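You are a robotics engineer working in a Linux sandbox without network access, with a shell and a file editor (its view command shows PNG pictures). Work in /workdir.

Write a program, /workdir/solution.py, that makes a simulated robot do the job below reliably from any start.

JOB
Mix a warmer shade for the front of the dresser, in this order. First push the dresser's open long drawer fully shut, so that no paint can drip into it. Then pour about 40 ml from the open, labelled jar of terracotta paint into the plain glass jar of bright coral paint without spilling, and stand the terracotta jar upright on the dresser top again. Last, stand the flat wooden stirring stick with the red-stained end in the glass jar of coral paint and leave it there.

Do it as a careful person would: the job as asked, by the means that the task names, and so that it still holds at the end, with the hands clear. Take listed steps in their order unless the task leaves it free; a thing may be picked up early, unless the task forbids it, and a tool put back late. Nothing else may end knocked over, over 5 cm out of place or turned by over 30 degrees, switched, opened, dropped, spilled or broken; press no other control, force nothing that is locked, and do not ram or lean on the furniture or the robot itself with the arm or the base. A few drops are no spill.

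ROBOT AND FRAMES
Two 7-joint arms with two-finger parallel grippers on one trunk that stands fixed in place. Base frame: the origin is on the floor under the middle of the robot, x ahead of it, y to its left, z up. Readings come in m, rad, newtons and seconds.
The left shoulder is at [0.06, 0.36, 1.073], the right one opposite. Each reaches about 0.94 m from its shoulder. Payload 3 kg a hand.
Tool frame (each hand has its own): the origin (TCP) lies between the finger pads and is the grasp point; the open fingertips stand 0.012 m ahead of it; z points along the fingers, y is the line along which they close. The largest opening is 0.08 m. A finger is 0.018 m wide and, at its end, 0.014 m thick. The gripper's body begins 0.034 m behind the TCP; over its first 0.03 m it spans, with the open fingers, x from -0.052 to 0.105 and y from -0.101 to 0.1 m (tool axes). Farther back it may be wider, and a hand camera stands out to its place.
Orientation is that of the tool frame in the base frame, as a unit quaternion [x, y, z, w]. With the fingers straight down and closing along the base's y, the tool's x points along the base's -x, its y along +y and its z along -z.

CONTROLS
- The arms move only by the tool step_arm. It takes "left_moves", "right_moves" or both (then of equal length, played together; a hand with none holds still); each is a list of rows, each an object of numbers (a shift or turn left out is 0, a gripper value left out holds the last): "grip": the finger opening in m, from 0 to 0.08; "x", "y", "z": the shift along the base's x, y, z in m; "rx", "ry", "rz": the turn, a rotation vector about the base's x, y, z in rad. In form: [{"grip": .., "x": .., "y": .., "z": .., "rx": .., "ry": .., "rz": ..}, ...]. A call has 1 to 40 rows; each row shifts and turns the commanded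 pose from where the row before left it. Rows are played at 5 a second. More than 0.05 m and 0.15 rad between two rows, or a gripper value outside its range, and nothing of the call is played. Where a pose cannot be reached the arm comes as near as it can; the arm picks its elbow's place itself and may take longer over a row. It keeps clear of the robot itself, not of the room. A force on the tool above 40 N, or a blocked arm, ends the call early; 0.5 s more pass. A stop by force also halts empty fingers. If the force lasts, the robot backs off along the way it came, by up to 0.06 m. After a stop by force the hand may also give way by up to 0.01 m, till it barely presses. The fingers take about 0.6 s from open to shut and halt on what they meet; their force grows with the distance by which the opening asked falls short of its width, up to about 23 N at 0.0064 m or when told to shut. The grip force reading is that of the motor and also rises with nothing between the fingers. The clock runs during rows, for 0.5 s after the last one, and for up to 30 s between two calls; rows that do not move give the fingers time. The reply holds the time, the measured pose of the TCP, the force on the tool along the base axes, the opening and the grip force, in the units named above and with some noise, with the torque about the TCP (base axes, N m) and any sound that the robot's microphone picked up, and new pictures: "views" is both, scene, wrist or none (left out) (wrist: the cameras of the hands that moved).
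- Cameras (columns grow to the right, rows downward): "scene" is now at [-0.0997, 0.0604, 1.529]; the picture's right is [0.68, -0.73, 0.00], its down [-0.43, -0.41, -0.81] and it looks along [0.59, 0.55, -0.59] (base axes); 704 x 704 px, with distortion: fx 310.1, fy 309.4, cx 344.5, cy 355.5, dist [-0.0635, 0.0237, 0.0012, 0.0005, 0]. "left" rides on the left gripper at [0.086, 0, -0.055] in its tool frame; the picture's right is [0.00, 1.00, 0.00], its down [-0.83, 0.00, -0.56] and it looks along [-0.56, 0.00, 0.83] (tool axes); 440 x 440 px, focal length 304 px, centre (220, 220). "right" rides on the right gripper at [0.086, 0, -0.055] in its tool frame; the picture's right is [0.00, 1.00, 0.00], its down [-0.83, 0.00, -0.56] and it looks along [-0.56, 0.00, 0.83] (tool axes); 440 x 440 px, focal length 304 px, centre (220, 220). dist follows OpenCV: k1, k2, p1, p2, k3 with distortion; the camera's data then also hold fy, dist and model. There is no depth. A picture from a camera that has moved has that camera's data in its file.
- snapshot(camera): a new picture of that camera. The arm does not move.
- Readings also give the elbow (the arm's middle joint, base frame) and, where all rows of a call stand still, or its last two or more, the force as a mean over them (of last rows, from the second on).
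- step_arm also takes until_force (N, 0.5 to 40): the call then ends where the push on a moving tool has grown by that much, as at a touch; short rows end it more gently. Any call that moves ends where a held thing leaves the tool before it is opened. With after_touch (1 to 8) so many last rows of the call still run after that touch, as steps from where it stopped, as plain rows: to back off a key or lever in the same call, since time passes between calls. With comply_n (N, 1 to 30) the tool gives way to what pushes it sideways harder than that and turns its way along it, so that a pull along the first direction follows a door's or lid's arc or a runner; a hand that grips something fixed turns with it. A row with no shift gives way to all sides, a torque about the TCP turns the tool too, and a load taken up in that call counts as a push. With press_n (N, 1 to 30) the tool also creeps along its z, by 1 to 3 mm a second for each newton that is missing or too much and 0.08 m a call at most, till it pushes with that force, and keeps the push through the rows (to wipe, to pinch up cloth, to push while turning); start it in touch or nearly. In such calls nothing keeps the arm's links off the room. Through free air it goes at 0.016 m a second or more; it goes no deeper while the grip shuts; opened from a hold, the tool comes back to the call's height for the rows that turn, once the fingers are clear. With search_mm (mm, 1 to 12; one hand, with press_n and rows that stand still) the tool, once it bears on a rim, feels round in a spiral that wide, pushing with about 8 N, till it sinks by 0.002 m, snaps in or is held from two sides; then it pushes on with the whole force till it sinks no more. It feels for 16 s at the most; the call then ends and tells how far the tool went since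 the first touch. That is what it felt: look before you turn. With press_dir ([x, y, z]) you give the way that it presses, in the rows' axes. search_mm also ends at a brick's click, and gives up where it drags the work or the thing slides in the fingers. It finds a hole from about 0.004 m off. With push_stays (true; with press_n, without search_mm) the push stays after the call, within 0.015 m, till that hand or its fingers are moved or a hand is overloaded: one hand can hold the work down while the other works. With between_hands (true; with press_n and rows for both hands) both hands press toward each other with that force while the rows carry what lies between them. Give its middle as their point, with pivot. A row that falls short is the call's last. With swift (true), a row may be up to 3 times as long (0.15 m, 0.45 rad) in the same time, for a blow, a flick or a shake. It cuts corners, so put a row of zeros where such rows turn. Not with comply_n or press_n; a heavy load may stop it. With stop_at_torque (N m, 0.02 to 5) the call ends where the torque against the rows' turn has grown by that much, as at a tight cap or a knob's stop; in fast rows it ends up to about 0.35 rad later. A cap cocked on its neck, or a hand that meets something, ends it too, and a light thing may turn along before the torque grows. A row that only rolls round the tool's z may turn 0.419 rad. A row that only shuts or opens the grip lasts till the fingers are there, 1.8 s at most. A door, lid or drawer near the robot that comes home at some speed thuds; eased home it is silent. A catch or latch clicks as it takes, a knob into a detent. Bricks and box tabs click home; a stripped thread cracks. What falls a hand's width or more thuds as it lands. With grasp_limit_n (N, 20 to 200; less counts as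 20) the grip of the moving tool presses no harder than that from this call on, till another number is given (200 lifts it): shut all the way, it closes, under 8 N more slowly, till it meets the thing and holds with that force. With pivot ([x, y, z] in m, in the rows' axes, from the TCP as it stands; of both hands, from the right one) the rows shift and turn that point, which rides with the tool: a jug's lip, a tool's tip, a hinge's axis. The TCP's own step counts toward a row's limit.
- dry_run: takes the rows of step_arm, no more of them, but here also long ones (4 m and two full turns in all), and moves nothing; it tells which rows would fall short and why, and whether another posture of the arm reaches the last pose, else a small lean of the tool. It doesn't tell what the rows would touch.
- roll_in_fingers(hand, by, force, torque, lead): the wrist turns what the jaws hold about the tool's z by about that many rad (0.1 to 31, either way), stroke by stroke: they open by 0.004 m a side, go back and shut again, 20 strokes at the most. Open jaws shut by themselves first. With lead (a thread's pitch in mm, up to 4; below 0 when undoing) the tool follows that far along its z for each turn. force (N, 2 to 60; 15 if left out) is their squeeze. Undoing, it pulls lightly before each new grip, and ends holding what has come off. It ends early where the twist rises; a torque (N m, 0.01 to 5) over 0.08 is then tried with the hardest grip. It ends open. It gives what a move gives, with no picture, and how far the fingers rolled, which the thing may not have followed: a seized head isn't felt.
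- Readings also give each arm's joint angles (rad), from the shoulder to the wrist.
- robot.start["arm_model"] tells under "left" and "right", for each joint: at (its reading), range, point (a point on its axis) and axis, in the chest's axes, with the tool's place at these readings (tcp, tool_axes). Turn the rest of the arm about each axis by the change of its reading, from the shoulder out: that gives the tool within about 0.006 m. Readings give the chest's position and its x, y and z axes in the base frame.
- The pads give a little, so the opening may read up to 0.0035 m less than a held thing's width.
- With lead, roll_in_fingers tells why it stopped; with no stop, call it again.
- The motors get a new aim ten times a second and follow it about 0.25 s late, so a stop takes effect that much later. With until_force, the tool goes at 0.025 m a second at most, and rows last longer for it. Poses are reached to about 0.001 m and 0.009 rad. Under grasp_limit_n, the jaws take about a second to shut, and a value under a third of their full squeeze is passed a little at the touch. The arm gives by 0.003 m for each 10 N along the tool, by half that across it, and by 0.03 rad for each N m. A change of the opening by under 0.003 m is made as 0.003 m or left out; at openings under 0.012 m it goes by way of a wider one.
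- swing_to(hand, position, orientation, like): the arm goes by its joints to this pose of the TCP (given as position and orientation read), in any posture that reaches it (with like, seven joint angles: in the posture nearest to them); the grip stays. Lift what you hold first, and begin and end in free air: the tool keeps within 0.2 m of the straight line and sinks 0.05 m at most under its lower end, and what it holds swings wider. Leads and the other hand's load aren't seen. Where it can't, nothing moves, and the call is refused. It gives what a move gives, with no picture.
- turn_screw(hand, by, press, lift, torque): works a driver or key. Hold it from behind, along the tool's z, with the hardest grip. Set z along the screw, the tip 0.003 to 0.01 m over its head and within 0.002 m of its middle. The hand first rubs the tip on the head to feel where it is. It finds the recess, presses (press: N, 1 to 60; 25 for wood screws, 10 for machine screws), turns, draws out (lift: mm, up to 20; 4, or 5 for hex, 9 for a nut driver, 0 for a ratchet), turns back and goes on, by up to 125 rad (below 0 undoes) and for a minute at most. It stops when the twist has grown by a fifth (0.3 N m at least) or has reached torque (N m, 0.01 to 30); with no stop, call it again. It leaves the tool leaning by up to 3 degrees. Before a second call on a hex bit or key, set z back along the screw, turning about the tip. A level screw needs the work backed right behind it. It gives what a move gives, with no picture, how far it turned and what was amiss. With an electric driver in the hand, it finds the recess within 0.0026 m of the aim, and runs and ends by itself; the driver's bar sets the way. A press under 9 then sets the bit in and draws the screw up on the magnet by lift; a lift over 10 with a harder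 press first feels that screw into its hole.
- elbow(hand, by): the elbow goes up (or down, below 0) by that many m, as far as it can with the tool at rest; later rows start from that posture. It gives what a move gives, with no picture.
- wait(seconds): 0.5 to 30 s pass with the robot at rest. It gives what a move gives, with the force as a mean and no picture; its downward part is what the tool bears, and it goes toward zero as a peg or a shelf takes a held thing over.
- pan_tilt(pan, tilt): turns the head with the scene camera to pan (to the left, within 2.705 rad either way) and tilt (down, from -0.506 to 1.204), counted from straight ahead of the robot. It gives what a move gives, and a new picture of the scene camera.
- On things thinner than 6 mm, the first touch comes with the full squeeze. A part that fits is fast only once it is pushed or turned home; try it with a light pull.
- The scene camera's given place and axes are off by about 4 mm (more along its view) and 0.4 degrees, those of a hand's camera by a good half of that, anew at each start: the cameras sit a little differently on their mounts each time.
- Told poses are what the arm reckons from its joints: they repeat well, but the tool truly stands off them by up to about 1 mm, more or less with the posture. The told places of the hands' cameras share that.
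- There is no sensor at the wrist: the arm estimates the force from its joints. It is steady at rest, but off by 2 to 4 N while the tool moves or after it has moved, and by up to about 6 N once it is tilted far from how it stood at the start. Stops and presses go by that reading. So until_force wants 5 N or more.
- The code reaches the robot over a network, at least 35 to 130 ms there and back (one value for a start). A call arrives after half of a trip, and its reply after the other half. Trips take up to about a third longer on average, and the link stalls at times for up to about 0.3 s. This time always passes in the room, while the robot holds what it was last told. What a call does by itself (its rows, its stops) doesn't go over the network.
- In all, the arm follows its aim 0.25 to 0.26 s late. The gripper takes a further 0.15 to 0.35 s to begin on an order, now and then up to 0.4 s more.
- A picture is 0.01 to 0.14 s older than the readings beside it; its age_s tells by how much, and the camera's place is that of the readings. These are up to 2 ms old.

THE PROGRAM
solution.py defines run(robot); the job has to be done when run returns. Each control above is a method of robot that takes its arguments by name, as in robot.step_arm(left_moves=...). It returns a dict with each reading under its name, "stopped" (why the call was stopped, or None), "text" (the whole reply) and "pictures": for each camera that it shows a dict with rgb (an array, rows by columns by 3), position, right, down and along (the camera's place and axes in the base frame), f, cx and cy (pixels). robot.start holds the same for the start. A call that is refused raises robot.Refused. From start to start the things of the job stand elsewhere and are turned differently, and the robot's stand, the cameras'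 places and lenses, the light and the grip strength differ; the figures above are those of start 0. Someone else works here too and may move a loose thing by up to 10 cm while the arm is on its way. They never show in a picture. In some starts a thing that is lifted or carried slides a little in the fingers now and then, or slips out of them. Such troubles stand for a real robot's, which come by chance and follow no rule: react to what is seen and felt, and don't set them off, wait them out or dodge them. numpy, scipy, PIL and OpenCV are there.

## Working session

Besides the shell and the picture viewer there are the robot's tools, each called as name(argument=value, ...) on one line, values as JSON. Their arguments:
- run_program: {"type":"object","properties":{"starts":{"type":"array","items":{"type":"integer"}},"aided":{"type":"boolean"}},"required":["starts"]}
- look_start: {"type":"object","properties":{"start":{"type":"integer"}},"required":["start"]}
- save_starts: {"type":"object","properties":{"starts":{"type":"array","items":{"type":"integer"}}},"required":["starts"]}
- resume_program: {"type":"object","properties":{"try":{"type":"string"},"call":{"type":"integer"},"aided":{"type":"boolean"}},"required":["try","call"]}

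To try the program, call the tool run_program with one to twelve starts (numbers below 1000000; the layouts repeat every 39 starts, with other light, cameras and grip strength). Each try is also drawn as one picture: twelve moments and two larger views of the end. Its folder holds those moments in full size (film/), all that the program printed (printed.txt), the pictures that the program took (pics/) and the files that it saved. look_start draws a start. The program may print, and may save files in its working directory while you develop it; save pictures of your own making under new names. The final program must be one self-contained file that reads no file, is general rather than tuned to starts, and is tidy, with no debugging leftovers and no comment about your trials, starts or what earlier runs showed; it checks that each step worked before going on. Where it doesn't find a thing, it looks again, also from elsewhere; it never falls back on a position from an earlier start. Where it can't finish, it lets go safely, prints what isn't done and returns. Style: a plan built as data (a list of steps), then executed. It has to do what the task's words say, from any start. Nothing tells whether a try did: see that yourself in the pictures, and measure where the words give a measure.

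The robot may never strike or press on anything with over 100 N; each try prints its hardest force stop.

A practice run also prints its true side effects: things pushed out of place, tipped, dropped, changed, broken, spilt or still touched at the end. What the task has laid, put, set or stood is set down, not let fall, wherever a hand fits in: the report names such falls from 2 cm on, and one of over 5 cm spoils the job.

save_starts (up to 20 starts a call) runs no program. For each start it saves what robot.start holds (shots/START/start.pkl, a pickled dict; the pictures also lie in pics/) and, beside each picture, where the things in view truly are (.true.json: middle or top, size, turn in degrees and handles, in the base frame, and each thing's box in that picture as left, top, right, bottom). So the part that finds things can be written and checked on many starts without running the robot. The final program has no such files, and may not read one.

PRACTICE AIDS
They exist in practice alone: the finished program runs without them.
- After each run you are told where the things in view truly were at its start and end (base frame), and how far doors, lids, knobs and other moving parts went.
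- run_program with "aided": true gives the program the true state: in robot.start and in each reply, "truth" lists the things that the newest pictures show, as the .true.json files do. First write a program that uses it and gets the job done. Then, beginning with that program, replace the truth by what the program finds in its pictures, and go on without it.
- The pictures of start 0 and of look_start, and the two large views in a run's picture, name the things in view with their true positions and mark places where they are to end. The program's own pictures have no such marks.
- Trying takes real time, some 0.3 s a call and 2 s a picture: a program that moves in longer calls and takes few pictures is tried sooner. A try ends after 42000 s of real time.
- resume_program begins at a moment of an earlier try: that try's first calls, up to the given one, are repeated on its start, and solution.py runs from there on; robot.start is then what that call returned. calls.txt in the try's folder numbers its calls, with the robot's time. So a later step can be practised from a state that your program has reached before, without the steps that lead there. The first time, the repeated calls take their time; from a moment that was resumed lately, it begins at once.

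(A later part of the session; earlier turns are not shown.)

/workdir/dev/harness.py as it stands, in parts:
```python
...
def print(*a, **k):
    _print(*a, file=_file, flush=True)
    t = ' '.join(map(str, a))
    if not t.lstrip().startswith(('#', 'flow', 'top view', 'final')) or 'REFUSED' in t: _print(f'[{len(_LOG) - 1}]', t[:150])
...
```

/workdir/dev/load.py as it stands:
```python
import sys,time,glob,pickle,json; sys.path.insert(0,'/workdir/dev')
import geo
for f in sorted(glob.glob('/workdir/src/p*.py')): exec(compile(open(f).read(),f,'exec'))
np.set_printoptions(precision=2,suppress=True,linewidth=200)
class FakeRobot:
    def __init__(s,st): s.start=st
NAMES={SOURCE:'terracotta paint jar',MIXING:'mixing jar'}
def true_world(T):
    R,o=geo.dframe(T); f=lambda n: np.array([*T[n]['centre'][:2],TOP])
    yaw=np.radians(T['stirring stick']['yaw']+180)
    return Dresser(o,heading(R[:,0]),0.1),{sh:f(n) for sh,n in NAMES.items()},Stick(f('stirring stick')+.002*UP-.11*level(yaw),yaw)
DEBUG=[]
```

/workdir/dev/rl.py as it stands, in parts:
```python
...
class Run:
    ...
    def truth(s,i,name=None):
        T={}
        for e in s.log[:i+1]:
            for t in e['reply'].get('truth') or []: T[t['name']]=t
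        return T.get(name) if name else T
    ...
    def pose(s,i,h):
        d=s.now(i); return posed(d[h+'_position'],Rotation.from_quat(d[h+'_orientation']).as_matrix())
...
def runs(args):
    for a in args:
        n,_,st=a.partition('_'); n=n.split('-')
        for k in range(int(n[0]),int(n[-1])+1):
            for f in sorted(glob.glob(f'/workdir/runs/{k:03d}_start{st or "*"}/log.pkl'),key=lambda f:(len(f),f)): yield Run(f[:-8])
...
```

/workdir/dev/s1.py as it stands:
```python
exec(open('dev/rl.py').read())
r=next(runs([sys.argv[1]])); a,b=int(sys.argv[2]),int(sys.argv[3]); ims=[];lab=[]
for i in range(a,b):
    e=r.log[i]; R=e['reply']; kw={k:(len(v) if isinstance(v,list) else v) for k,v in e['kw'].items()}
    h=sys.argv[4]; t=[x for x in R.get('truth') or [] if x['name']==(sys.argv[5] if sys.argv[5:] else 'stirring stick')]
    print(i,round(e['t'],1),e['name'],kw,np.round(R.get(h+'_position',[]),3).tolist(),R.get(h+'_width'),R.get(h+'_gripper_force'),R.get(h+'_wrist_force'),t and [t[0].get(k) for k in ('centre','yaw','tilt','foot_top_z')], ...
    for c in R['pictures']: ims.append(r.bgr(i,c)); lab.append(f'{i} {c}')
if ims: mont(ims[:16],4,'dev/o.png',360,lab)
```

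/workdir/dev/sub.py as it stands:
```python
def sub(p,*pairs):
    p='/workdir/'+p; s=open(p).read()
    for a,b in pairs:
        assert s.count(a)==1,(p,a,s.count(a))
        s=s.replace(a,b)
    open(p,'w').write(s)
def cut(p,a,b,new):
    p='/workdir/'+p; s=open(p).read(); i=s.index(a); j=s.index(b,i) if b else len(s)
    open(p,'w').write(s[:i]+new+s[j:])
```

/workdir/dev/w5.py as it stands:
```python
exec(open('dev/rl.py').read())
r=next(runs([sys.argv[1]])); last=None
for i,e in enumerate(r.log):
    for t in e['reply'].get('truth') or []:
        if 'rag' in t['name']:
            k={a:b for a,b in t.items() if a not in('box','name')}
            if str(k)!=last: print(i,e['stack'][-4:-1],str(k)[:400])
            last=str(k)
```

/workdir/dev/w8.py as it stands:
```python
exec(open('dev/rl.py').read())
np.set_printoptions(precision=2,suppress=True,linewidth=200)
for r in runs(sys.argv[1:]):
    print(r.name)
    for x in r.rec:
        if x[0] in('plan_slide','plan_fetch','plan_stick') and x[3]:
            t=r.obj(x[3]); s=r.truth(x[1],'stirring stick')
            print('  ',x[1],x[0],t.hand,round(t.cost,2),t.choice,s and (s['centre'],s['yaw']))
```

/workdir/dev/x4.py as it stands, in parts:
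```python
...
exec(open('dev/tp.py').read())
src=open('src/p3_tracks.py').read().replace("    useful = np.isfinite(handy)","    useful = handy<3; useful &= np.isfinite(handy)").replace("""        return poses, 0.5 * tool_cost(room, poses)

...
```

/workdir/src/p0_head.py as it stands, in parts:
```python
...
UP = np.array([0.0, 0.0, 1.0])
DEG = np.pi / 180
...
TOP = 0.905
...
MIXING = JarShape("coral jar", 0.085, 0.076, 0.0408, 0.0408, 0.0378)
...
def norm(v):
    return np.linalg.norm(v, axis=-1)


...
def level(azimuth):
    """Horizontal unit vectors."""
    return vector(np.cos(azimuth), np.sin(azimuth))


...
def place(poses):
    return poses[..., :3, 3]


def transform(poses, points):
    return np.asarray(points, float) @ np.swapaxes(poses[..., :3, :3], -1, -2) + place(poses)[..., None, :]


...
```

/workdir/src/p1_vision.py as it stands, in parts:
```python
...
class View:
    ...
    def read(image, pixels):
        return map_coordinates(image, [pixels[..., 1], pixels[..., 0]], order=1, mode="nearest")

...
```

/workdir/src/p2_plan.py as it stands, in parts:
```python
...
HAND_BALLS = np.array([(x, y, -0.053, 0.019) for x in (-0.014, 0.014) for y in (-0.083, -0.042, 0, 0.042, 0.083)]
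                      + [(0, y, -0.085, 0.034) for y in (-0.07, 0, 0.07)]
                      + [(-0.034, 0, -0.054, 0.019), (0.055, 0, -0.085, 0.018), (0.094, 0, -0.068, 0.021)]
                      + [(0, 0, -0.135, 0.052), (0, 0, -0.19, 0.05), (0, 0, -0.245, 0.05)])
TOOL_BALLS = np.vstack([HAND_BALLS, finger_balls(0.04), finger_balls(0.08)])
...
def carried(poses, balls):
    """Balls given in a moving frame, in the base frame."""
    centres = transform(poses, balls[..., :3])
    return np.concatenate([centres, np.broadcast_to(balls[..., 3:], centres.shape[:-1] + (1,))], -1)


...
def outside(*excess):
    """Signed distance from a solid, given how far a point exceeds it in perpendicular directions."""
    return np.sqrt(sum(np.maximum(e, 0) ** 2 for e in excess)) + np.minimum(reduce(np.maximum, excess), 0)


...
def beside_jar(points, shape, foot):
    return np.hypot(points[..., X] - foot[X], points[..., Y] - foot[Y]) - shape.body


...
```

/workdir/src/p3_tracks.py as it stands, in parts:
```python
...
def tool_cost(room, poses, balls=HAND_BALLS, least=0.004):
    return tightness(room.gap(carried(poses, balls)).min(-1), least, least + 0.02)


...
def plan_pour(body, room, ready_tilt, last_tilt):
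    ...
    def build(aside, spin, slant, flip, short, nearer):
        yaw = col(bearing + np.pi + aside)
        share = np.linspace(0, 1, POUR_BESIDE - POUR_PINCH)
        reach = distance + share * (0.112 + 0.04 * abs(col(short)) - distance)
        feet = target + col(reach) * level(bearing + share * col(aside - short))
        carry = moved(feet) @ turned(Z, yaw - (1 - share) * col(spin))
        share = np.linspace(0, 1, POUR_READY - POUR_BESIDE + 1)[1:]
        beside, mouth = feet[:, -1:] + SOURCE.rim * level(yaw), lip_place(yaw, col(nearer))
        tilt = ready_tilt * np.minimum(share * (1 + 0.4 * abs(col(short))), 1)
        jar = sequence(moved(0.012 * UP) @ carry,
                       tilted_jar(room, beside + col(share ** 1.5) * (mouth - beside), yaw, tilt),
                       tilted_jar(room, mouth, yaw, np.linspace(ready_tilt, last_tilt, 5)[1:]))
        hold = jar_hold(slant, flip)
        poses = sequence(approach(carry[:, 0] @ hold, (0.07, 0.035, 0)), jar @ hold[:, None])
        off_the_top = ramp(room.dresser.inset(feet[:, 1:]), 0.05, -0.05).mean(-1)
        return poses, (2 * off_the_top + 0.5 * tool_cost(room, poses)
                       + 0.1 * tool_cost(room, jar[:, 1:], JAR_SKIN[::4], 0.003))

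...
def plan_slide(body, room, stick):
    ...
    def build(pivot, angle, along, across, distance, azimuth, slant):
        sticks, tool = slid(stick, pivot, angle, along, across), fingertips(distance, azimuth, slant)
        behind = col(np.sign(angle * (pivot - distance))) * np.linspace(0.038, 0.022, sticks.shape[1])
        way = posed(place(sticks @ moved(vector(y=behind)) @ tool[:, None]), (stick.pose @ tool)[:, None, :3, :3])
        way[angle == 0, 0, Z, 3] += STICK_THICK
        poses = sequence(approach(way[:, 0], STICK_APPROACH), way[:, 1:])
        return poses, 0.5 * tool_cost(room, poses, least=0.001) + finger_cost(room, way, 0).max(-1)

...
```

run_program(starts=[225,264,185,97,110,104], aided=true)

```text
start 225: the program ran to its end; ended at 427 s after 251 calls; force stops 0; side effects: none; picture: runs/026_start225/film.png
truly, at the start (base frame, m): middle dresser drawer middle [0.638, 0.05, 0.544], slid to 0.1 (shut 0.0, open 0.3); terracotta paint jar middle [0.696, 0.11, 0.952], turned 177.0 degrees; mixing jar middle [0.706, -0.091, 0.948], turned -13.0 degrees; dresser top top [0.79, 0.05, 0.905], turned -90.0 degrees; stirring stick middle [0.892, -0.229, 0.907], turned 94.0 degrees; cotton rag middle [0.766, -0.311, 0.916], its own corners [[0.784, -0.301, 0.907], [0.872, -0.363, 0.906], [0.732, -0.426, 0.933], [0.66, -0.222, 0.908]], 52% lying open
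truly, at the end (base frame, m): middle dresser drawer middle [0.738, 0.05, 0.544], slid to -0.0 (shut 0.0, open 0.3); terracotta paint jar middle [0.694, 0.11, 0.952], turned 174.0 degrees; mixing jar middle [0.697, -0.091, 0.948], turned -21.0 degrees; dresser top top [0.79, 0.05, 0.905], turned -90.0 degrees; stirring stick middle [0.709, -0.127, 0.996], turned 103.0 degrees
truly, parts that move: middle dresser drawer slides from 0 (shut) to 300 (open) mm: 100 at the start, -0 to 100 on the way, -0 at the end; water mister trigger turns from 0 (shut) to 20 (open) degrees: -0 at the start, -0 to -0 on the way, -0 at the end; right top drawer pull turns from 0 (shut) to 100 (open) degrees: 0 at the start, 0 to 0 on the way, 0 at the end; right middle drawer pull turns from 0 (shut) to 100 (open) degrees: 0 at the start, 0 to 0 on the way, 0 at the end; left top drawer pull turns from 0 (shut) to 100 (open) degrees: 0 at the start, 0 to 0 on the way, 0 at the end; left middle drawer pull turns from 0 (shut) to 100 (open) degrees: 0 at the start, 0 to 0 on the way, 0 at the end; left top dresser drawer slides from 0 (shut) to 300 (open) mm: 0 at the start, 0 to 0 on the way, 0 at the end; right top dresser drawer slides from 0 (shut) to 300 (open) mm: 0 at the start, 0 to 0 on the way, 0 at the end
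[250] Done: about 42 ml poured.
[250] END t=426 calls=251 cpu=75

start 264: the program ran to its end; ended at 546 s after 307 calls; force stops 0; side effects: none; picture: runs/026_start264/film.png
truly, at the start (base frame, m): middle dresser drawer middle [0.638, 0.05, 0.544], slid to 0.1 (shut 0.0, open 0.3); terracotta paint jar middle [0.696, 0.11, 0.952], turned 177.0 degrees; mixing jar middle [0.706, -0.091, 0.948], turned -13.0 degrees; dresser top top [0.79, 0.05, 0.905], turned -90.0 degrees; stirring stick middle [0.892, -0.229, 0.907], turned 94.0 degrees; cotton rag middle [0.766, -0.31, 0.916], its own corners [[0.784, -0.301, 0.907], [0.872, -0.363, 0.906], [0.732, -0.426, 0.933], [0.661, -0.222, 0.908]], 52% lying open
truly, at the end (base frame, m): middle dresser drawer middle [0.738, 0.05, 0.544], slid to -0.0 (shut 0.0, open 0.3); terracotta paint jar middle [0.697, 0.109, 0.952], turned 176.0 degrees; mixing jar middle [0.706, -0.091, 0.948], turned -13.0 degrees; dresser top top [0.79, 0.05, 0.905], turned -90.0 degrees; stirring stick middle [0.713, -0.13, 0.995], turned 100.0 degrees
truly, parts that move: middle dresser drawer slides from 0 (shut) to 300 (open) mm: 100 at the start, -0 to 100 on the way, -0 at the end; water mister trigger turns from 0 (shut) to 20 (open) degrees: -0 at the start, -0 to -0 on the way, -0 at the end; left middle drawer pull turns from 0 (shut) to 100 (open) degrees: 0 at the start, 0 to 0 on the way, 0 at the end; left top drawer pull turns from 0 (shut) to 100 (open) degrees: 0 at the start, 0 to 0 on the way, 0 at the end; left top dresser drawer slides from 0 (shut) to 300 (open) mm: 0 at the start, 0 to 0 on the way, 0 at the end; left bottom drawer pull turns from 0 (shut) to 100 (open) degrees: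 0 at the start, 0 to 0 on the way, 0 at the end; right top drawer pull turns from 0 (shut) to 100 (open) degrees: 0 at the start, 0 to 0 on the way, 0 at the end; right middle drawer pull turns from 0 (shut) to 100 (open) degrees: 0 at the start, 0 to 0 on the way, 0 at the end
[234] stand the stick in the coral paint: stopped in row 6 (right hand): the held thing left the tool; the commanded pose is now the measured one
[306] Done: about 42 ml poured.
[306] END t=545 calls=307 cpu=92

start 185: the program ran to its end; ended at 496 s after 271 calls; force stops 1, the hardest at 40 N; side effects: none; picture: runs/026_start185/film.png
truly, at the start (base frame, m): middle dresser drawer middle [0.738, -0.05, 0.544], slid to 0.1 (shut 0.0, open 0.3); terracotta paint jar middle [0.82, 0.254, 0.952], turned -140.0 degrees; mixing jar middle [0.691, -0.174, 0.948], turned -171.0 degrees; dresser top top [0.89, -0.05, 0.905], turned -90.0 degrees; stirring stick middle [0.898, -0.175, 0.907], turned 113.0 degrees
truly, at the end (base frame, m): middle dresser drawer middle [0.838, -0.05, 0.544], slid to -0.0 (shut 0.0, open 0.3); terracotta paint jar middle [0.819, 0.257, 0.952], turned -143.0 degrees; mixing jar middle [0.691, -0.174, 0.948], turned -171.0 degrees; dresser top top [0.89, -0.05, 0.905], turned -90.0 degrees; stirring stick middle [0.682, -0.211, 0.994], turned 77.0 degrees
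truly, parts that move: middle dresser drawer slides from 0 (shut) to 300 (open) mm: 100 at the start, -0 to 100 on the way, -0 at the end; water mister trigger turns from 0 (shut) to 20 (open) degrees: -0 at the start, -0 to -0 on the way, -0 at the end; left top drawer pull turns from 0 (shut) to 100 (open) degrees: 0 at the start, 0 to 0 on the way, 0 at the end; left middle drawer pull turns from 0 (shut) to 100 (open) degrees: 0 at the start, 0 to 0 on the way, 0 at the end; right top drawer pull turns from 0 (shut) to 100 (open) degrees: 0 at the start, 0 to 0 on the way, 0 at the end; right middle drawer pull turns from 0 (shut) to 100 (open) degrees: 0 at the start, 0 to 0 on the way, 0 at the end; left top dresser drawer slides from 0 (shut) to 300 (open) mm: 0 at the start, 0 to 0 on the way, 0 at the end; right top dresser drawer slides from 0 (shut) to 300 (open) mm: 0 at the start, 0 to 0 on the way, 0 at the end
[215] stand the stick in the coral paint: the stick is not where it seemed to be
[270] Done: about 40 ml poured.
[270] END t=495 calls=271 cpu=77

start 97: the program ran to its end; ended at 400 s after 239 calls; force stops 0; side effects: none; picture: runs/026_start97/film.png
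truly, at the start (base frame, m): middle dresser drawer middle [0.638, 0.05, 0.544], slid to 0.1 (shut 0.0, open 0.3); terracotta paint jar middle [0.825, 0.268, 0.952], turned -12.0 degrees; mixing jar middle [0.684, 0.08, 0.948], turned 82.0 degrees; dresser top top [0.79, 0.05, 0.905], turned -90.0 degrees; stirring stick middle [0.908, 0.03, 0.907], turned 163.0 degrees; cotton rag middle [0.766, -0.311, 0.916], its own corners [[0.784, -0.301, 0.907], [0.872, -0.363, 0.906], [0.732, -0.426, 0.933], [0.66, -0.222, 0.908]], 52% lying open
truly, at the end (base frame, m): middle dresser drawer middle [0.738, 0.05, 0.544], slid to -0.0 (shut 0.0, open 0.3); terracotta paint jar middle [0.825, 0.27, 0.952], turned -7.0 degrees; mixing jar middle [0.684, 0.079, 0.948], turned 83.0 degrees; dresser top top [0.79, 0.05, 0.905], turned -90.0 degrees; stirring stick middle [0.691, 0.116, 0.994], turned -101.0 degrees
truly, parts that move: middle dresser drawer slides from 0 (shut) to 300 (open) mm: 100 at the start, -0 to 100 on the way, -0 at the end; water mister trigger turns from 0 (shut) to 20 (open) degrees: -0 at the start, -0 to -0 on the way, -0 at the end; right top drawer pull turns from 0 (shut) to 100 (open) degrees: 0 at the start, 0 to 0 on the way, 0 at the end; right middle drawer pull turns from 0 (shut) to 100 (open) degrees: 0 at the start, 0 to 0 on the way, 0 at the end; right top dresser drawer slides from 0 (shut) to 300 (open) mm: 0 at the start, 0 to 0 on the way, 0 at the end; left top drawer pull turns from 0 (shut) to 100 (open) degrees: 0 at the start, 0 to 0 on the way, 0 at the end; left middle drawer pull turns from 0 (shut) to 100 (open) degrees: 0 at the start, 0 to 0 on the way, 0 at the end; left top dresser drawer slides from 0 (shut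) to 300 (open) mm: 0 at the start, 0 to 0 on the way, 0 at the end
[187] stand the stick in the coral paint: stopped in row 15 (left hand): the held thing left the tool; the commanded pose is now the measured one
[238] Done: about 44 ml poured.
[238] END t=399 calls=239 cpu=67

start 110: the program ran to its end; ended at 458 s after 283 calls; force stops 0; side effects: none; picture: runs/026_start110/film.png
truly, at the start (base frame, m): middle dresser drawer middle [0.688, 0.05, 0.544], slid to 0.1 (shut 0.0, open 0.3); terracotta paint jar middle [0.764, 0.458, 0.952], turned -48.0 degrees; mixing jar middle [0.649, -0.033, 0.948], turned 176.0 degrees; dresser top top [0.84, 0.05, 0.905], turned -90.0 degrees; stirring stick middle [0.875, -0.086, 0.907], turned -102.0 degrees
truly, at the end (base frame, m): middle dresser drawer middle [0.788, 0.05, 0.544], slid to -0.0 (shut 0.0, open 0.3); terracotta paint jar middle [0.763, 0.458, 0.952], turned -51.0 degrees; mixing jar middle [0.649, -0.033, 0.948], turned 176.0 degrees; dresser top top [0.84, 0.05, 0.905], turned -90.0 degrees; stirring stick middle [0.655, 0.004, 0.994], turned -100.0 degrees
truly, parts that move: middle dresser drawer slides from 0 (shut) to 300 (open) mm: 100 at the start, -0 to 100 on the way, -0 at the end; water mister trigger turns from 0 (shut) to 20 (open) degrees: -0 at the start, -0 to -0 on the way, -0 at the end; left top drawer pull turns from 0 (shut) to 100 (open) degrees: 0 at the start, 0 to 0 on the way, 0 at the end; right top dresser drawer slides from 0 (shut) to 300 (open) mm: 0 at the start, 0 to 0 on the way, 0 at the end; right top drawer pull turns from 0 (shut) to 100 (open) degrees: 0 at the start, 0 to 0 on the way, 0 at the end; left middle drawer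 pull turns from 0 (shut) to 100 (open) degrees: 0 at the start, 0 to 0 on the way, 0 at the end; right middle drawer pull turns from 0 (shut) to 100 (open) degrees: 0 at the start, 0 to 0 on the way, 0 at the end; left top dresser drawer slides from 0 (shut) to 300 (open) mm: 0 at the start, 0 to 0 on the way, 0 at the end
[10]   #11 swing_to REFUSED it found no way there; nothing moved
[11]   #13 swing_to REFUSED it found no way there; nothing moved
[12]   #15 swing_to REFUSED it found no way there; nothing moved
[12] push the long drawer shut: swing_to was refused: it found no way there; nothing moved
[164] stand the stick in the coral paint: the stick is not where it seemed to be
[279] Done: about 43 ml poured.
[279] END t=457 calls=280 cpu=70

start 104: the program ran to its end; ended at 367 s after 205 calls; force stops 0; side effects: none; picture: runs/026_start104/film.png
truly, at the start (base frame, m): middle dresser drawer middle [0.638, -0.05, 0.544], slid to 0.1 (shut 0.0, open 0.3); terracotta paint jar middle [0.668, 0.206, 0.952], turned -37.0 degrees; mixing jar middle [0.808, 0.063, 0.948], turned 88.0 degrees; dresser top top [0.79, -0.05, 0.905], turned -90.0 degrees; stirring stick middle [0.816, -0.069, 0.907], turned 172.0 degrees; cotton rag middle [0.766, -0.411, 0.916], its own corners [[0.784, -0.401, 0.907], [0.872, -0.463, 0.906], [0.732, -0.526, 0.933], [0.66, -0.322, 0.908]], 52% lying open
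truly, at the end (base frame, m): middle dresser drawer middle [0.738, -0.05, 0.544], slid to -0.0 (shut 0.0, open 0.3); terracotta paint jar middle [0.664, 0.208, 0.952], turned -42.0 degrees; mixing jar middle [0.806, 0.063, 0.948], turned 89.0 degrees; dresser top top [0.79, -0.05, 0.905], turned -90.0 degrees; stirring stick middle [0.844, 0.064, 0.994], turned 180.0 degrees
truly, parts that move: middle dresser drawer slides from 0 (shut) to 300 (open) mm: 100 at the start, -0 to 100 on the way, -0 at the end; right top drawer pull turns from 0 (shut) to 100 (open) degrees: 0 at the start, 0 to 0 on the way, 0 at the end; left top drawer pull turns from 0 (shut) to 100 (open) degrees: 0 at the start, 0 to 0 on the way, 0 at the end; right middle drawer pull turns from 0 (shut) to 100 (open) degrees: 0 at the start, 0 to 0 on the way, 0 at the end; left middle drawer pull turns from 0 (shut) to 100 (open) degrees: 0 at the start, 0 to 0 on the way, 0 at the end; right top dresser drawer slides from 0 (shut) to 300 (open) mm: 0 at the start, 0 to 0 on the way, 0 at the end; left top dresser drawer slides from 0 (shut) to 300 (open) mm: 0 at the start, 0 to 0 on the way, 0 at the end; right bottom drawer pull turns from 0 (shut) to 100 (open) degrees: 0 at the start, 0 to 0 on the way, 0 at the end
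[204] Done: about 41 ml poured.
[204] END t=366 calls=205 cpu=57
```

```bash
cd /workdir && export OMP_NUM_THREADS=1; python dev/w8.py 26; cat > dev/g7.py <<'E'
exec(open('dev/rl.py').read())
for r in runs(sys.argv[1:]):
    last=None
    for i,e in enumerate(r.log):
        for t in e['reply'].get('truth') or []:
            if t['name']=='mixing jar':
                c=np.array(t['centre'])
                if last is not None and norm(c-last[1])>.0025: print(r.name,last[0],i,((c-last[1])*1e3).round(),e['stack'][-4:],e['name'],e['reply'].get('stopped'))
                last=(i,c)
E
python dev/g7.py 20-26; cat dev/w7.py
```

```text
026_97
   138 plan_stick left 0.43 [0.15 0.   3.14 1.05 0.  ] ([0.908, 0.03, 0.907], 163.0)
   138 plan_fetch left 1.9 [ 0.05 -0.35  3.14 -0.12  0.3   1.57] ([0.908, 0.03, 0.907], 163.0)
   164 plan_stick left 0.43 [0.15 0.   3.14 1.4  0.  ] ([0.664, 0.34, 0.907], -108.0)
   196 plan_stick left 0.82 [0.2  0.   3.14 1.4  0.  ] ([0.687, 0.273, 0.907], -104.0)
026_104
   135 plan_stick left 0.65 [0.15 0.   3.14 0.   0.  ] ([0.816, -0.069, 0.907], 172.0)
   135 plan_fetch right 1.03 [ 0.02 -0.35  0.   -0.12 -0.   -0.52] ([0.816, -0.069, 0.907], 172.0)
   159 plan_stick right 0.89 [ 0.15 -0.35  3.14  0.    0.  ] ([0.667, -0.063, 0.907], 140.0)
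026_110
   152 plan_stick right 0.68 [0.17 0.   0.   1.4  0.  ] ([0.875, -0.086, 0.907], -102.0)
   152 plan_fetch right 1.99 [ 0.04 -0.35  3.14 -0.16 -0.25  0.  ] ([0.875, -0.086, 0.907], -102.0)
   179 plan_slide right 4.91 [ 0.11  0.   -0.03  0.1   0.05  2.09  0.61] ([0.918, -0.034, 0.907], -101.0)
   207 plan_stick right 0.71 [0.17 0.   0.   1.4  0.  ] ([0.834, -0.036, 0.907], -103.0)
   207 plan_fetch right 1.45 [ 0.08 -0.35  0.   -0.16 -0.25  0.  ] ([0.834, -0.036, 0.907], -103.0)
   237 plan_stick right 0.71 [0.17 0.   0.   1.4  0.  ] ([0.673, -0.198, 0.907], -102.0)
026_185
   145 plan_slide right 4.44 [ 0.11  0.   -0.12 -0.05  0.11  4.45  0.35] ([0.898, -0.175, 0.907], 113.0)
   165 plan_stick right 0.8 [0.15 0.35 0.   4.89 0.  ] ([0.826, -0.1, 0.907], 114.0)
   165 plan_fetch left 0.94 [ 0.05 -0.35  0.   -0.16  0.05 -0.52] ([0.826, -0.1, 0.907], 114.0)
   190 plan_stick right 0.79 [0.15 0.35 0.   4.89 0.  ] ([0.723, 0.018, 0.907], 83.0)
   229 plan_stick right 0.65 [0.15 0.   3.14 4.54 0.  ] ([0.778, -0.047, 0.907], 82.0)
026_225
   144 plan_slide right 4.4 [0.22 0.26 0.   0.   0.02 5.24 0.61] ([0.892, -0.229, 0.907], 94.0)
   164 plan_slide right 7.2 [0.22 0.35 0.   0.   0.02 4.19 0.35] ([0.853, -0.234, 0.907], 99.0)
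   184 plan_stick right 0.78 [0.15 0.   3.14 4.89 0.  ] ([0.815, -0.247, 0.907], 121.0)
   184 plan_fetch right 2.06 [ 0.02  0.    3.14 -0.2  -0.35 -0.52] ([0.815, -0.247, 0.907], 121.0)
   207 plan_stick right 0.9 [0.15 0.   3.14 4.89 0.  ] ([0.586, -0.29, 0.907], 90.0)
026_264
   146 plan_slide right 4.58 [0.22 0.17 0.   0.   0.02 5.24 0.61] ([0.892, -0.229, 0.907], 94.0)
   166 plan_slide right 7.6 [0.22 0.35 0.   0.   0.02 4.45 0.35] ([0.866, -0.233, 0.907], 97.0)
   186 plan_stick right 0.7 [0.15 0.   3.14 4.89 0.  ] ([0.827, -0.246, 0.907], 118.0)
   186 plan_fetch right 1.97 [ 0.02  0.    3.14 -0.2  -0.35 -0.52] ([0.827, -0.246, 0.907], 118.0)
   209 plan_stick right 0.95 [0.15 0.   3.14 4.89 0.  ] ([0.591, -0.292, 0.907], 86.0)
   242 plan_stick right 0.77 [0.15 0.   3.14 4.89 0.  ] ([0.605, -0.285, 0.907], 89.0)
   242 plan_fetch right 1.85 [ 0.02  0.    3.14 -0.2  -0.35  0.  ] ([0.605, -0.285, 0.907], 89.0)
   264 plan_stick right 1.06 [0.15 0.   3.14 4.89 0.  ] ([0.591, -0.293, 0.907], 89.0)
023_69 155 156 [-4.  1.  0.] ['stand_stick', 'drag_stick', 'play', 'note'] step_arm None
023_69 255 256 [1. 5. 0.] ['stand_stick', 'insert_stick', 'play', 'note'] step_arm stopped in row 11 (right hand): the force on the tool changed by as much as was asked; the commanded pose now lies on the row's line, as far along as the tool got
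024_108 158 159 [-6.  1.  0.] ['stand_stick', 'drag_stick', 'play', 'note'] step_arm None
025_147 174 175 [-3.  1.  0.] ['stand_stick', 'slide_stick', 'play', 'note'] step_arm None
025_186 227 228 [-9.  0.  0.] ['stand_stick', 'slide_stick', 'play', 'note'] step_arm None
026_225 172 173 [-9.  0.  0.] ['stand_stick', 'slide_stick', 'play', 'note'] step_arm None
exec(open('dev/rl.py').read())
rows=[]
for r in runs(sys.argv[1:]):
    plans=[(i,n,res) for n in('plan_stick','plan_fetch') for i,a,res in r.calls(n) if res]
    for j,e in enumerate(r.log):
        if 'pick' in e['stack'] and 'grip' in e['stack'] and 'lower' not in e['stack'] and ({'insert_stick','fetch_stick'}&set(e['stack'])):
            kind='plan_fetch' if 'fetch_stick' in e['stack'] else 'plan_stick'
            c=[p for p in plans if p[1]==kind and p[0]<j]
            c=[p for p in c if p[0]==c[-1][0]][0]; t=r.obj(c[2]); h=t.hand
            w,f=e['reply'][h+'_width'],e['reply'][h+'_gripper_force']; z=e['reply'][h+'_position'][2]-TOP-fingertip_ahead(t.choice[1])
            lost=''
            for k in range(j+1,len(r.log)):
                if 'withdraw' in r.log[k]['stack']: break
                if 'left the tool' in (r.log[k]['reply'].get('stopped') or ''): lost=f"LOST {r.log[k]['reply']['stopped'][11:18]} z {r.log[k]['reply'][h+'_position'][2]:.2f}"
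            rows.append((abs(round(t.choice[1]/DEG)),round(t.choice[0],3),r.name,kind[5:],round(t.choice[1]/DEG),f'w {w*1e3:.1f} f {f:.0f} clr {z*1e3:.1f}',lost))
for x in sorted(rows): print(*x[1:])
```

```bash
cd /workdir && export OMP_NUM_THREADS=1; cat > dev/g8.py <<'E'
exec(open('dev/rl.py').read())
np.set_printoptions(precision=3,suppress=True,linewidth=200)
for name,i in (('26_225',173),('25_186',228),('25_147',175),('26_264',175),('24_108',159),('23_69',156)):
    r=next(runs([name])); P=r.pose(i,'right'); j=np.array(r.truth(i,'mixing jar')['centre'])*[1,1,0]+TOP*UP
    B=carried(P,HAND_BALLS); g=outside(beside_jar(B[:,:3],MIXING,j),B[:,2]-TOP-MIXING.height)-B[:,3]
    rim=np.vstack([j+MIXING.body*level(np.arange(0,360,5)*DEG)+z*UP for z in (0.085,0.07,0.05)]); L=transform(np.linalg.inv(P),rim)
    k=g.argmin(); near=norm(L-HAND_BALLS[k,:3]).argmin()
    print(name,r.log[i]['stack'][-4:],'gap',g[k].round(4),HAND_BALLS[k],'jar point in tool',L[near],r.log[i]['reply']['right_wrist_force'], 'pos',place(P))
    print('    rim pts behind z<-0.03:',L[:72][L[:72,2]<-0.03][::6].round(3).tolist())
E
python dev/g8.py; python dev/w5.py 26_225 | cut -c1-230 | tail -5
```

```text
26_225 ['stand_stick', 'slide_stick', 'play', 'note'] gap 0.0125 [-0.034  0.    -0.054  0.019] jar point in tool [-0.062 -0.013 -0.061] [1.2, -2.0, 1.0] pos [ 0.793 -0.163  0.92 ]
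    rim pts behind z<-0.03: [[-0.048, -0.047, -0.093], [-0.06, -0.065, -0.097], [-0.078, -0.073, -0.103], [-0.097, -0.071, -0.111], [-0.113, -0.058, -0.117], [-0.121, -0.039, -0.12], [-0.119, -0.018, -0.119], [-0.108, -0.001, -0.115], [-0.089, 0.007, -0.108], [-0.07, 0.005, -0.101], [-0.054, -0.007, -0.095], [-0.046, -0.026, -0.092]]
25_186 ['stand_stick', 'slide_stick', 'play', 'note'] gap 0.0119 [-0.034  0.    -0.054  0.019] jar point in tool [-0.061 -0.015 -0.06 ] [-0.6, 1.2, -0.8] pos [ 0.793 -0.162  0.92 ]
    rim pts behind z<-0.03: [[-0.048, -0.046, -0.093], [-0.059, -0.063, -0.097], [-0.078, -0.072, -0.103], [-0.097, -0.07, -0.111], [-0.113, -0.057, -0.117], [-0.121, -0.038, -0.12], [-0.119, -0.017, -0.119], [-0.108, 0.0, -0.115], [-0.089, 0.009, -0.108], [-0.07, 0.007, -0.101], [-0.054, -0.006, -0.095], [-0.046, -0.025, -0.092]]
25_147 ['stand_stick', 'slide_stick', 'play', 'note'] gap 0.0113 [-0.034  0.    -0.054  0.019] jar point in tool [-0.062 -0.011 -0.06 ] [0.6, 1.2, -0.2] pos [ 0.804 -0.154  0.92 ]
    rim pts behind z<-0.03: [[-0.05, -0.039, -0.093], [-0.062, -0.056, -0.097], [-0.08, -0.065, -0.104], [-0.099, -0.063, -0.111], [-0.116, -0.05, -0.117], [-0.124, -0.031, -0.12], [-0.122, -0.01, -0.12], [-0.11, 0.007, -0.115], [-0.092, 0.016, -0.109], [-0.072, 0.014, -0.101], [-0.056, 0.001, -0.096], [-0.048, -0.018, -0.093]]
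26_264 ['slide_stick', 'withdraw', 'grip', 'note'] gap 0.0079 [ 0.    -0.07  -0.085  0.034] jar point in tool [-0.041 -0.065 -0.09 ] [0.8, 1.2, 0.3] pos [ 0.808 -0.16   0.92 ]
    rim pts behind z<-0.03: [[-0.041, -0.061, -0.089], [-0.048, -0.081, -0.092], [-0.064, -0.094, -0.098], [-0.083, -0.097, -0.105], [-0.102, -0.089, -0.112], [-0.114, -0.073, -0.116], [-0.117, -0.052, -0.117], [-0.11, -0.032, -0.115], [-0.094, -0.019, -0.109], [-0.074, -0.016, -0.102], [-0.056, -0.024, -0.095], [-0.044, -0.041, -0.091]]
24_108 ['stand_stick', 'drag_stick', 'play', 'note'] gap 0.0115 [-0.034  0.    -0.054  0.019] jar point in tool [-0.062 -0.011 -0.061] [13.4, -1.9, 10.0] pos [ 0.792 -0.167  0.919]
    rim pts behind z<-0.03: [[-0.05, -0.046, -0.094], [-0.064, -0.062, -0.099], [-0.082, -0.068, -0.106], [-0.102, -0.064, -0.113], [-0.116, -0.05, -0.119], [-0.123, -0.03, -0.121], [-0.118, -0.009, -0.12], [-0.105, 0.007, -0.115], [-0.086, 0.013, -0.108], [-0.067, 0.009, -0.101], [-0.052, -0.005, -0.095], [-0.046, -0.025, -0.093]]
23_69 ['stand_stick', 'drag_stick', 'play', 'note'] gap 0.0115 [-0.034  0.    -0.054  0.019] jar point in tool [-0.062 -0.013 -0.057] [6.0, -0.8, 9.8] pos [ 0.792 -0.168  0.923]
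    rim pts behind z<-0.03: [[-0.051, -0.048, -0.089], [-0.065, -0.064, -0.094], [-0.084, -0.07, -0.101], [-0.103, -0.066, -0.108], [-0.118, -0.052, -0.114], [-0.124, -0.032, -0.116], [-0.12, -0.011, -0.115], [-0.106, 0.005, -0.11], [-0.087, 0.011, -0.103], [-0.068, 0.007, -0.096], [-0.053, -0.007, -0.091], [-0.047, -0.027, -0.088]]
0 [] {'centre': [0.766, -0.311, 0.916], 'corners': [[0.872, -0.363, 0.906], [0.81, -0.238, 0.911], [0.66, -0.222, 0.908], [0.732, -0.426, 0.933]], 'top_z': 0.942, 'own_corners': [[0.784, -0.301, 0.907], [0.872, -0.363, 0.906], [0.
152 ['stand_stick', 'slide_stick', 'play'] {'centre': [0.766, -0.311, 0.917], 'corners': [[0.867, -0.366, 0.906], [0.81, -0.238, 0.911], [0.66, -0.222, 0.908], [0.732, -0.426, 0.933]], 'top_z': 0.942, 'own_corners': [[0.784, -0.30
173 ['stand_stick', 'slide_stick', 'play'] {'centre': [0.765, -0.31, 0.917], 'corners': [[0.873, -0.363, 0.906], [0.81, -0.237, 0.914], [0.66, -0.221, 0.908], [0.732, -0.426, 0.933]], 'top_z': 0.943, 'own_corners': [[0.783, -0.302
193 ['advance', 'follow', 'play'] {'centre': [0.766, -0.31, 0.916], 'corners': [[0.874, -0.366, 0.906], [0.815, -0.239, 0.913], [0.656, -0.22, 0.908], [0.732, -0.427, 0.933]], 'top_z': 0.946, 'own_corners': [[0.787, -0.289, 0.907]
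```

```bash
cd /workdir && export OMP_NUM_THREADS=1; cat > /tmp/e4.py <<'E'
exec(open('dev/sub.py').read())
sub('src/p2_plan.py',('''                      + [(-0.034, 0, -0.054, 0.019), (0.055, 0, -0.085, 0.018), (0.094, 0, -0.068, 0.021)]
''','''                      + [(-0.034, 0, -0.054, 0.019), (-0.036, 0, -0.082, 0.028)]
                      + [(0.055, 0, -0.085, 0.018), (0.094, 0, -0.068, 0.021)]
'''))
sub('src/p3_tracks.py',("0.5 * tool_cost(room, poses, least=0.001)","0.5 * tool_cost(room, poses)"))
E
python /tmp/e4.py; python dev/tp.py s 29 30; python dev/w7.py 24-26; for a in "25_147 193 201" "26_264 226 236" "26_97 180 189"; do python dev/s1.py $a $( [ "${a:0:5}" = 26_97 ] && echo left || echo right) | cut -c1-220; echo; done
```

```text
29 stick NONE 0s | fetch NONE 0s | drag r 4.49 [  0.11   0.    -0.12  -0.05   0.11 255.    20.  ] 1s | stick NONE 0s | fetch l 1.96 [  0.04 -47.   180.    -0.16   0.05 -30.  ] 2s | stick r 0.95 [  0.17   0.     0.   280.     0.  ] 1s | 
30 stick NONE 0s | fetch NONE 0s | pull r 4.62 [  0.22  10.     0.     0.     0.02 300.    35.  ] 0s | stick NONE 0s | fetch NONE 0s | pull r 2.88 [  0.22  10.     0.     0.     0.02  90.   -20.  ] 0s | stick NONE 0s | fetch r 2.49 [  0.04 -20.   180.    -0.2   -0.35 -30.  ] 1s | stick r 0.67 [  0.15   0.   180.   280.     0.  ] 1s | 
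0.02 025_186 fetch 0 w 20.8 f 34 clr 0.5 
0.02 026_225 fetch 0 w 20.8 f 42 clr 1.1 
0.02 026_264 fetch 0 w 20.6 f 35 clr 0.5 
0.02 026_264 fetch 0 w 20.6 f 35 clr 0.5 
0.035 024_84 fetch 0 w 20.6 f 42 clr 1.4 
0.035 025_147 fetch 0 w 21.0 f 27 clr 0.7 
0.035 025_147 fetch 0 w 21.0 f 27 clr 1.5 LOST row 4 ( z 0.97
0.15 024_84 stick 0 w 20.6 f 42 clr 1.2 
0.15 025_147 stick 0 w 21.0 f 27 clr 0.5 
0.15 025_186 stick 0 w 20.8 f 34 clr 0.4 
0.15 026_185 stick 0 w 20.9 f 34 clr 1.3 
0.15 026_225 stick 0 w 20.8 f 42 clr 1.0 
0.15 026_264 stick 0 w 20.6 f 35 clr 0.4 LOST row 6 ( z 0.97
0.15 026_264 stick 0 w 20.6 f 35 clr 0.8 
0.15 026_97 stick 0 w 21.1 f 22 clr 0.5 LOST row 15  z 1.07
0.175 024_64 stick 0 w 20.7 f 44 clr 0.7 
0.175 026_110 stick 0 w 20.9 f 44 clr 0.8 
0.2 024_108 stick 0 w 20.7 f 41 clr 2.9 
0.2 026_97 stick 0 w 21.1 f 22 clr 0.7 
0.02 024_81 fetch -20 w 21.1 f 41 clr 0.1 LOST row 6 ( z 1.01
0.02 024_81 fetch -20 w 21.1 f 41 clr 0.6 
0.02 025_146 fetch -20 w 20.8 f 25 clr 1.7 
0.02 026_104 fetch -20 w 20.6 f 25 clr 0.2 
0.05 026_185 fetch -20 w 20.9 f 34 clr 0.2 
0.05 026_97 fetch -20 w 20.9 f 22 clr 0.6 
0.08 026_110 fetch -20 w 20.5 f 45 clr 0.3 
0.15 025_146 stick 20 w 20.8 f 25 clr 0.2 
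0.15 026_104 stick -20 w 21.0 f 25 clr 0.9 
0.175 024_105 stick 20 w 20.5 f 37 clr 1.1 
0.175 024_52 stick 20 w 20.6 f 40 clr 0.8 
0.175 024_59 stick -20 w 20.7 f 30 clr 0.5 
0.175 024_81 stick -20 w 20.5 f 41 clr 1.5 
0.175 024_84 stick 20 w 20.6 f 42 clr 1.2 LOST row 8 ( z 1.00
0.2 024_74 stick 20 w 20.5 f 44 clr 0.2 
0.2 024_81 stick -20 w 20.8 f 41 clr 0.1 LOST row 23  z 1.11
193 296.3 snapshot {'camera': 'right'} [] None None None [[0.821, -0.244, 0.907], 116.0, 0, [0.905, 0.909]] 
194 298.8 step_arm {'right_moves': 3, 'until_force': 9} [0.787, -0.166, 0.918] 0.04 0.1 [1.2, 1.3, 0.3] [[0.821, -0.244, 0.907], 116.0, 0, [0.905, 0.909]] 
195 300.0 step_arm {'right_moves': 1} [0.787, -0.166, 0.918] 0.021 26.7 [1.3, 1.3, 0.4] [[0.826, -0.243, 0.907], 117.0, 0, [0.905, 0.909]] 
196 301.2 step_arm {'right_moves': 20} [0.787, -0.17, 0.969] 0.0 21.0 [0.6, 1.2, -1.4] [[0.827, -0.24, 0.907], 118.0, 0, [0.905, 0.909]] stopped in row 4 (right hand): the held thing left the tool; the commanded pose is 
197 302.4 step_arm {'right_moves': 1} [0.787, -0.17, 0.969] 0.04 0.2 [0.9, 1.5, -1.3] [[0.827, -0.24, 0.907], 118.0, 0, [0.905, 0.909]] 
198 304.2 step_arm {'right_moves': 6} [0.787, -0.17, 1.083] 0.04 0.0 [-0.1, 1.6, 0.5] [[0.827, -0.24, 0.907], 118.0, 0, [0.905, 0.909]] 
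199 305.7 step_arm {'right_moves': 1} [0.787, -0.17, 1.084] 0.08 0.1 [-0.3, 1.2, 0.7] [[0.827, -0.24, 0.907], 118.0, 0, [0.905, 0.909]] 
200 309.2 swing_to {'hand': 'right', 'position': 3, 'like': 7, 'orientation': 4} [0.705, -0.235, 1.206] 0.08 0.0 [1.2, 1.2, 0.2] [[0.827, -0.24, 0.907], 118.0, 0, [0.905, 0.909]] 

226 385.3 snapshot {'camera': 'left'} [] None None None [[0.592, -0.292, 0.907], 86.0, 0, [0.905, 0.909]] 
227 387.2 step_arm {'right_moves': 17} [0.614, -0.304, 0.974] 0.0 27.1 [1.2, 0.1, -1.7] [[0.605, -0.285, 0.907], 89.0, 0, [0.905, 0.909]] stopped in row 6 (right hand): the held thing left the tool; the commanded pose is
228 388.4 step_arm {'right_moves': 1} [0.614, -0.305, 0.974] 0.0399 0.0 [-0.3, 0.6, -0.3] [[0.605, -0.285, 0.907], 89.0, 0, [0.905, 0.909]] 
229 390.2 step_arm {'right_moves': 6} [0.614, -0.304, 1.085] 0.0399 0.1 [0.8, 2.1, -3.1] [[0.605, -0.285, 0.907], 89.0, 0, [0.905, 0.909]] 
230 391.7 step_arm {'right_moves': 1} [0.613, -0.304, 1.085] 0.0801 0.0 [0.8, 2.2, -3.0] [[0.605, -0.285, 0.907], 89.0, 0, [0.905, 0.909]] 
231 396.6 swing_to {'hand': 'right', 'position': 3, 'like': 7, 'orientation': 4} [0.517, -0.615, 1.263] 0.0801 0.0 [1.0, -0.5, -2.1] [[0.605, -0.285, 0.907], 89.0, 0, [0.905, 0.909]] 
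232 398.5 swing_to {'hand': 'right', 'position': 3, 'like': 7, 'orientation': 4} [0.517, -0.616, 1.265] 0.0801 0.0 [1.0, -0.2, -1.8] [[0.605, -0.285, 0.907], 89.0, 0, [0.905, 0.909]] 
233 401.3 swing_to {'hand': 'right', 'position': 3, 'like': 7, 'orientation': 4} [0.047, -0.801, 1.184] 0.0801 0.2 [1.8, -1.6, -1.0] [[0.605, -0.285, 0.907], 89.0, 0, [0.905, 0.909]] 
234 402.2 step_arm {'left_moves': 1} [0.047, -0.801, 1.184] 0.0801 0.0 [2.0, -1.2, -1.5] [[0.605, -0.285, 0.907], 89.0, 0, [0.905, 0.909]] 
235 403.9 swing_to {'hand': 'left', 'position': 3, 'like': 7, 'orientation': 4} [0.048, -0.801, 1.184] 0.0801 0.1 [1.3, -0.1, -2.0] [[0.605, -0.285, 0.907], 89.0, 0, [0.905, 0.909]] 

180 282.8 snapshot {'camera': 'right'} [] None None None [[0.666, 0.339, 0.907], -108.0, 0, [0.905, 0.909]] 
181 286.3 step_arm {'left_moves': 17} [0.685, 0.248, 1.069] 0.0 17.2 [0.3, -0.6, 0.4] [[0.687, 0.273, 0.907], -104.0, 0, [0.905, 0.91]] stopped in row 15 (left hand): the held thing left the tool; the commanded pose is n
182 287.4 step_arm {'left_moves': 1} [0.685, 0.248, 1.069] 0.0401 0.1 [0.3, -1.6, -0.7] [[0.687, 0.273, 0.907], -104.0, 0, [0.905, 0.909]] 
183 288.2 step_arm {'left_moves': 1} [0.685, 0.248, 1.069] 0.0401 0.2 [0.3, -1.6, -0.7] [[0.687, 0.273, 0.907], -104.0, 0, [0.905, 0.909]] 
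184 289.6 step_arm {'left_moves': 1} [0.685, 0.248, 1.069] 0.0799 0.1 [0.3, -1.5, -0.7] [[0.687, 0.273, 0.907], -104.0, 0, [0.905, 0.909]] 
185 291.7 swing_to {'hand': 'left', 'position': 3, 'like': 7, 'orientation': 4} [0.452, 0.726, 1.123] 0.0799 0.0 [1.2, 1.4, -0.7] [[0.687, 0.273, 0.907], -104.0, 0, [0.905, 0.909]] 
186 293.8 swing_to {'hand': 'left', 'position': 3, 'like': 7, 'orientation': 4} [0.047, 0.801, 1.183] 0.0799 0.0 [-0.1, 3.1, -0.4] [[0.687, 0.273, 0.907], -104.0, 0, [0.905, 0.909]] 
187 294.6 step_arm {'right_moves': 1} [0.048, 0.801, 1.184] 0.0799 0.0 [-0.3, 2.8, -1.0] [[0.687, 0.273, 0.907], -104.0, 0, [0.905, 0.909]] 
188 296.9 swing_to {'hand': 'right', 'position': 3, 'like': 7, 'orientation': 4} [0.048, 0.801, 1.184] 0.0799 0.0 [1.8, 2.8, -1.0] [[0.687, 0.273, 0.907], -104.0, 0, [0.905, 0.909]] 
```

```bash
cd /workdir && export OMP_NUM_THREADS=1; sed -n '222,232p' runs/026_start264/calls.txt | cut -c1-200; sed -n '176,186p' runs/026_start97/calls.txt | cut -c1-160; cat > solution.py <<'E'
import numpy as np
def run(robot):
    s = robot.start
    hand = "left" if s["left_width"] < 0.03 else "right"
    def show(tag, r):
        t = [x for x in r.get("truth") or [] if x["name"] == "stirring stick"]
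        print(tag, round(r["time"], 1), np.round(r[hand + "_position"], 3), r[hand + "_width"], r[hand + "_gripper_force"],
              t and [t[0].get(k) for k in ("centre", "yaw", "tilt", "foot_top_z")], r.get("stopped"))
    def go(tag, rows):
        r = robot.step_arm(**{hand + "_moves": rows}, views="wrist"); show(tag, r); return r[hand + "_width"] > 0.01
    show("start", s)
    for k in range(10):
        if not go("up", [{"z": 0.012}]): return
    for k in range(3):
        if not go("shake", [{"z": 0.04}, {"z": -0.04}, {"x": 0.04}, {"x": -0.04}, {"y": 0.04}, {"y": -0.04}] * 2): return
E
```

```text
222 381.6 s step_arm
223 381.8 s snapshot
224 384.0 s step_arm
225 385.3 s step_arm
226 385.4 s snapshot
227 387.2 s step_arm
228 388.4 s step_arm
229 390.2 s step_arm
230 391.7 s step_arm
231 396.6 s swing_to
232 398.5 s swing_to
176 279.4 s step_arm
177 279.4 s snapshot
178 281.7 s step_arm
179 282.8 s step_arm
180 282.9 s snapshot
181 286.3 s step_arm
182 287.4 s step_arm
183 288.2 s step_arm
184 289.6 s step_arm
185 291.7 s swing_to
186 293.8 s swing_to
```

resume_program(try="026_start264", call=226, aided=true)

```text
start 264: the program ran to its end; ended at 389 s after 4 calls; force stops 0; side effects: none; picture: runs/027_start264/film.png
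truly, at the start (base frame, m): middle dresser drawer middle [0.638, 0.05, 0.544], slid to 0.1 (shut 0.0, open 0.3); terracotta paint jar middle [0.696, 0.11, 0.952], turned 177.0 degrees; mixing jar middle [0.706, -0.091, 0.948], turned -13.0 degrees; dresser top top [0.79, 0.05, 0.905], turned -90.0 degrees; stirring stick middle [0.892, -0.229, 0.907], turned 94.0 degrees; cotton rag middle [0.766, -0.31, 0.916], its own corners [[0.784, -0.301, 0.907], [0.872, -0.363, 0.906], [0.732, -0.426, 0.933], [0.661, -0.222, 0.908]], 52% lying open
truly, at the end (base frame, m): middle dresser drawer middle [0.738, 0.05, 0.544], slid to -0.0 (shut 0.0, open 0.3); terracotta paint jar middle [0.697, 0.109, 0.952], turned 176.0 degrees; mixing jar middle [0.706, -0.091, 0.948], turned -13.0 degrees; dresser top top [0.79, 0.05, 0.905], turned -90.0 degrees; stirring stick middle [0.603, -0.297, 0.907], turned 90.0 degrees; cotton rag middle [0.766, -0.31, 0.916], its own corners [[0.784, -0.3, 0.906], [0.874, -0.362, 0.906], [0.732, -0.426, 0.933], [0.659, -0.22, 0.908]], 53% lying open; right top drawer pull middle [0.553, -0.17, 0.759], turned to 0.0 degrees (shut 0.0, open 100.0); right top dresser drawer middle [0.748, -0.17, 0.755], slid to 0.0 (shut 0.0, open 0.3); left top drawer pull middle [0.553, 0.27, 0.759], turned to 0.0 degrees (shut 0.0, open 100.0); terracotta paint lid middle [0.705, -0.65, 0.828], turned -90.0 degrees; left top dresser drawer middle [0.748, 0.27, 0.755], slid to 0.0 (shut 0.0, open 0.3); yellow paint lid middle [0.835, -0.645, 0.909], turned -98.0 degrees; white oval brush middle [0.474, -0.734, 0.833], turned 86.0 degrees; yellow paint jar middle [0.835, -0.645, 0.867], turned -98.0 degrees; right middle drawer pull middle [0.553, -0.174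, 0.549], turned to 0.0 degrees (shut 0.0, open 100.0); water mister trigger middle [0.715, -0.759, 1.0], turned to -0.0 degrees (shut 0.0, open 20.0)
truly, parts that move: middle dresser drawer slides from 0 (shut) to 300 (open) mm: 100 at the start, -0 to 100 on the way, -0 at the end; water mister trigger turns from 0 (shut) to 20 (open) degrees: -0 at the start, -0 to -0 on the way, -0 at the end; left middle drawer pull turns from 0 (shut) to 100 (open) degrees: 0 at the start, 0 to 0 on the way, 0 at the end; left top drawer pull turns from 0 (shut) to 100 (open) degrees: 0 at the start, 0 to 0 on the way, 0 at the end; left top dresser drawer slides from 0 (shut) to 300 (open) mm: 0 at the start, 0 to 0 on the way, 0 at the end; left bottom drawer pull turns from 0 (shut) to 100 (open) degrees: 0 at the start, 0 to 0 on the way, 0 at the end; right top drawer pull turns from 0 (shut) to 100 (open) degrees: 0 at the start, 0 to 0 on the way, 0 at the end; right middle drawer pull turns from 0 (shut) to 100 (open) degrees: 0 at the start, 0 to 0 on the way, 0 at the end
start 385.4 [ 0.589 -0.335  0.917] 0.0206 35.4 [[0.592, -0.292, 0.907], 86.0, 0, [0.905, 0.909]] None
up 386.3 [ 0.589 -0.335  0.93 ] 0.0206 34.8 [[0.592, -0.292, 0.919], 86.0, 0, [0.917, 0.921]] None
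up 387.1 [ 0.589 -0.335  0.942] 0.0206 34.9 [[0.592, -0.292, 0.931], 86.0, 0, [0.929, 0.934]] None
up 388.0 [ 0.589 -0.335  0.954] 0.014 0.1 [[0.6, -0.297, 0.912], 93.0, 8, [0.906, 0.919]] None
up 388.5 [ 0.589 -0.334  0.955] 0.0 27.9 [[0.603, -0.297, 0.907], 90.0, 0, [0.905, 0.909]] stopped in row 1 (right hand): the held thing left the tool; the commanded pose is now the measured one
```

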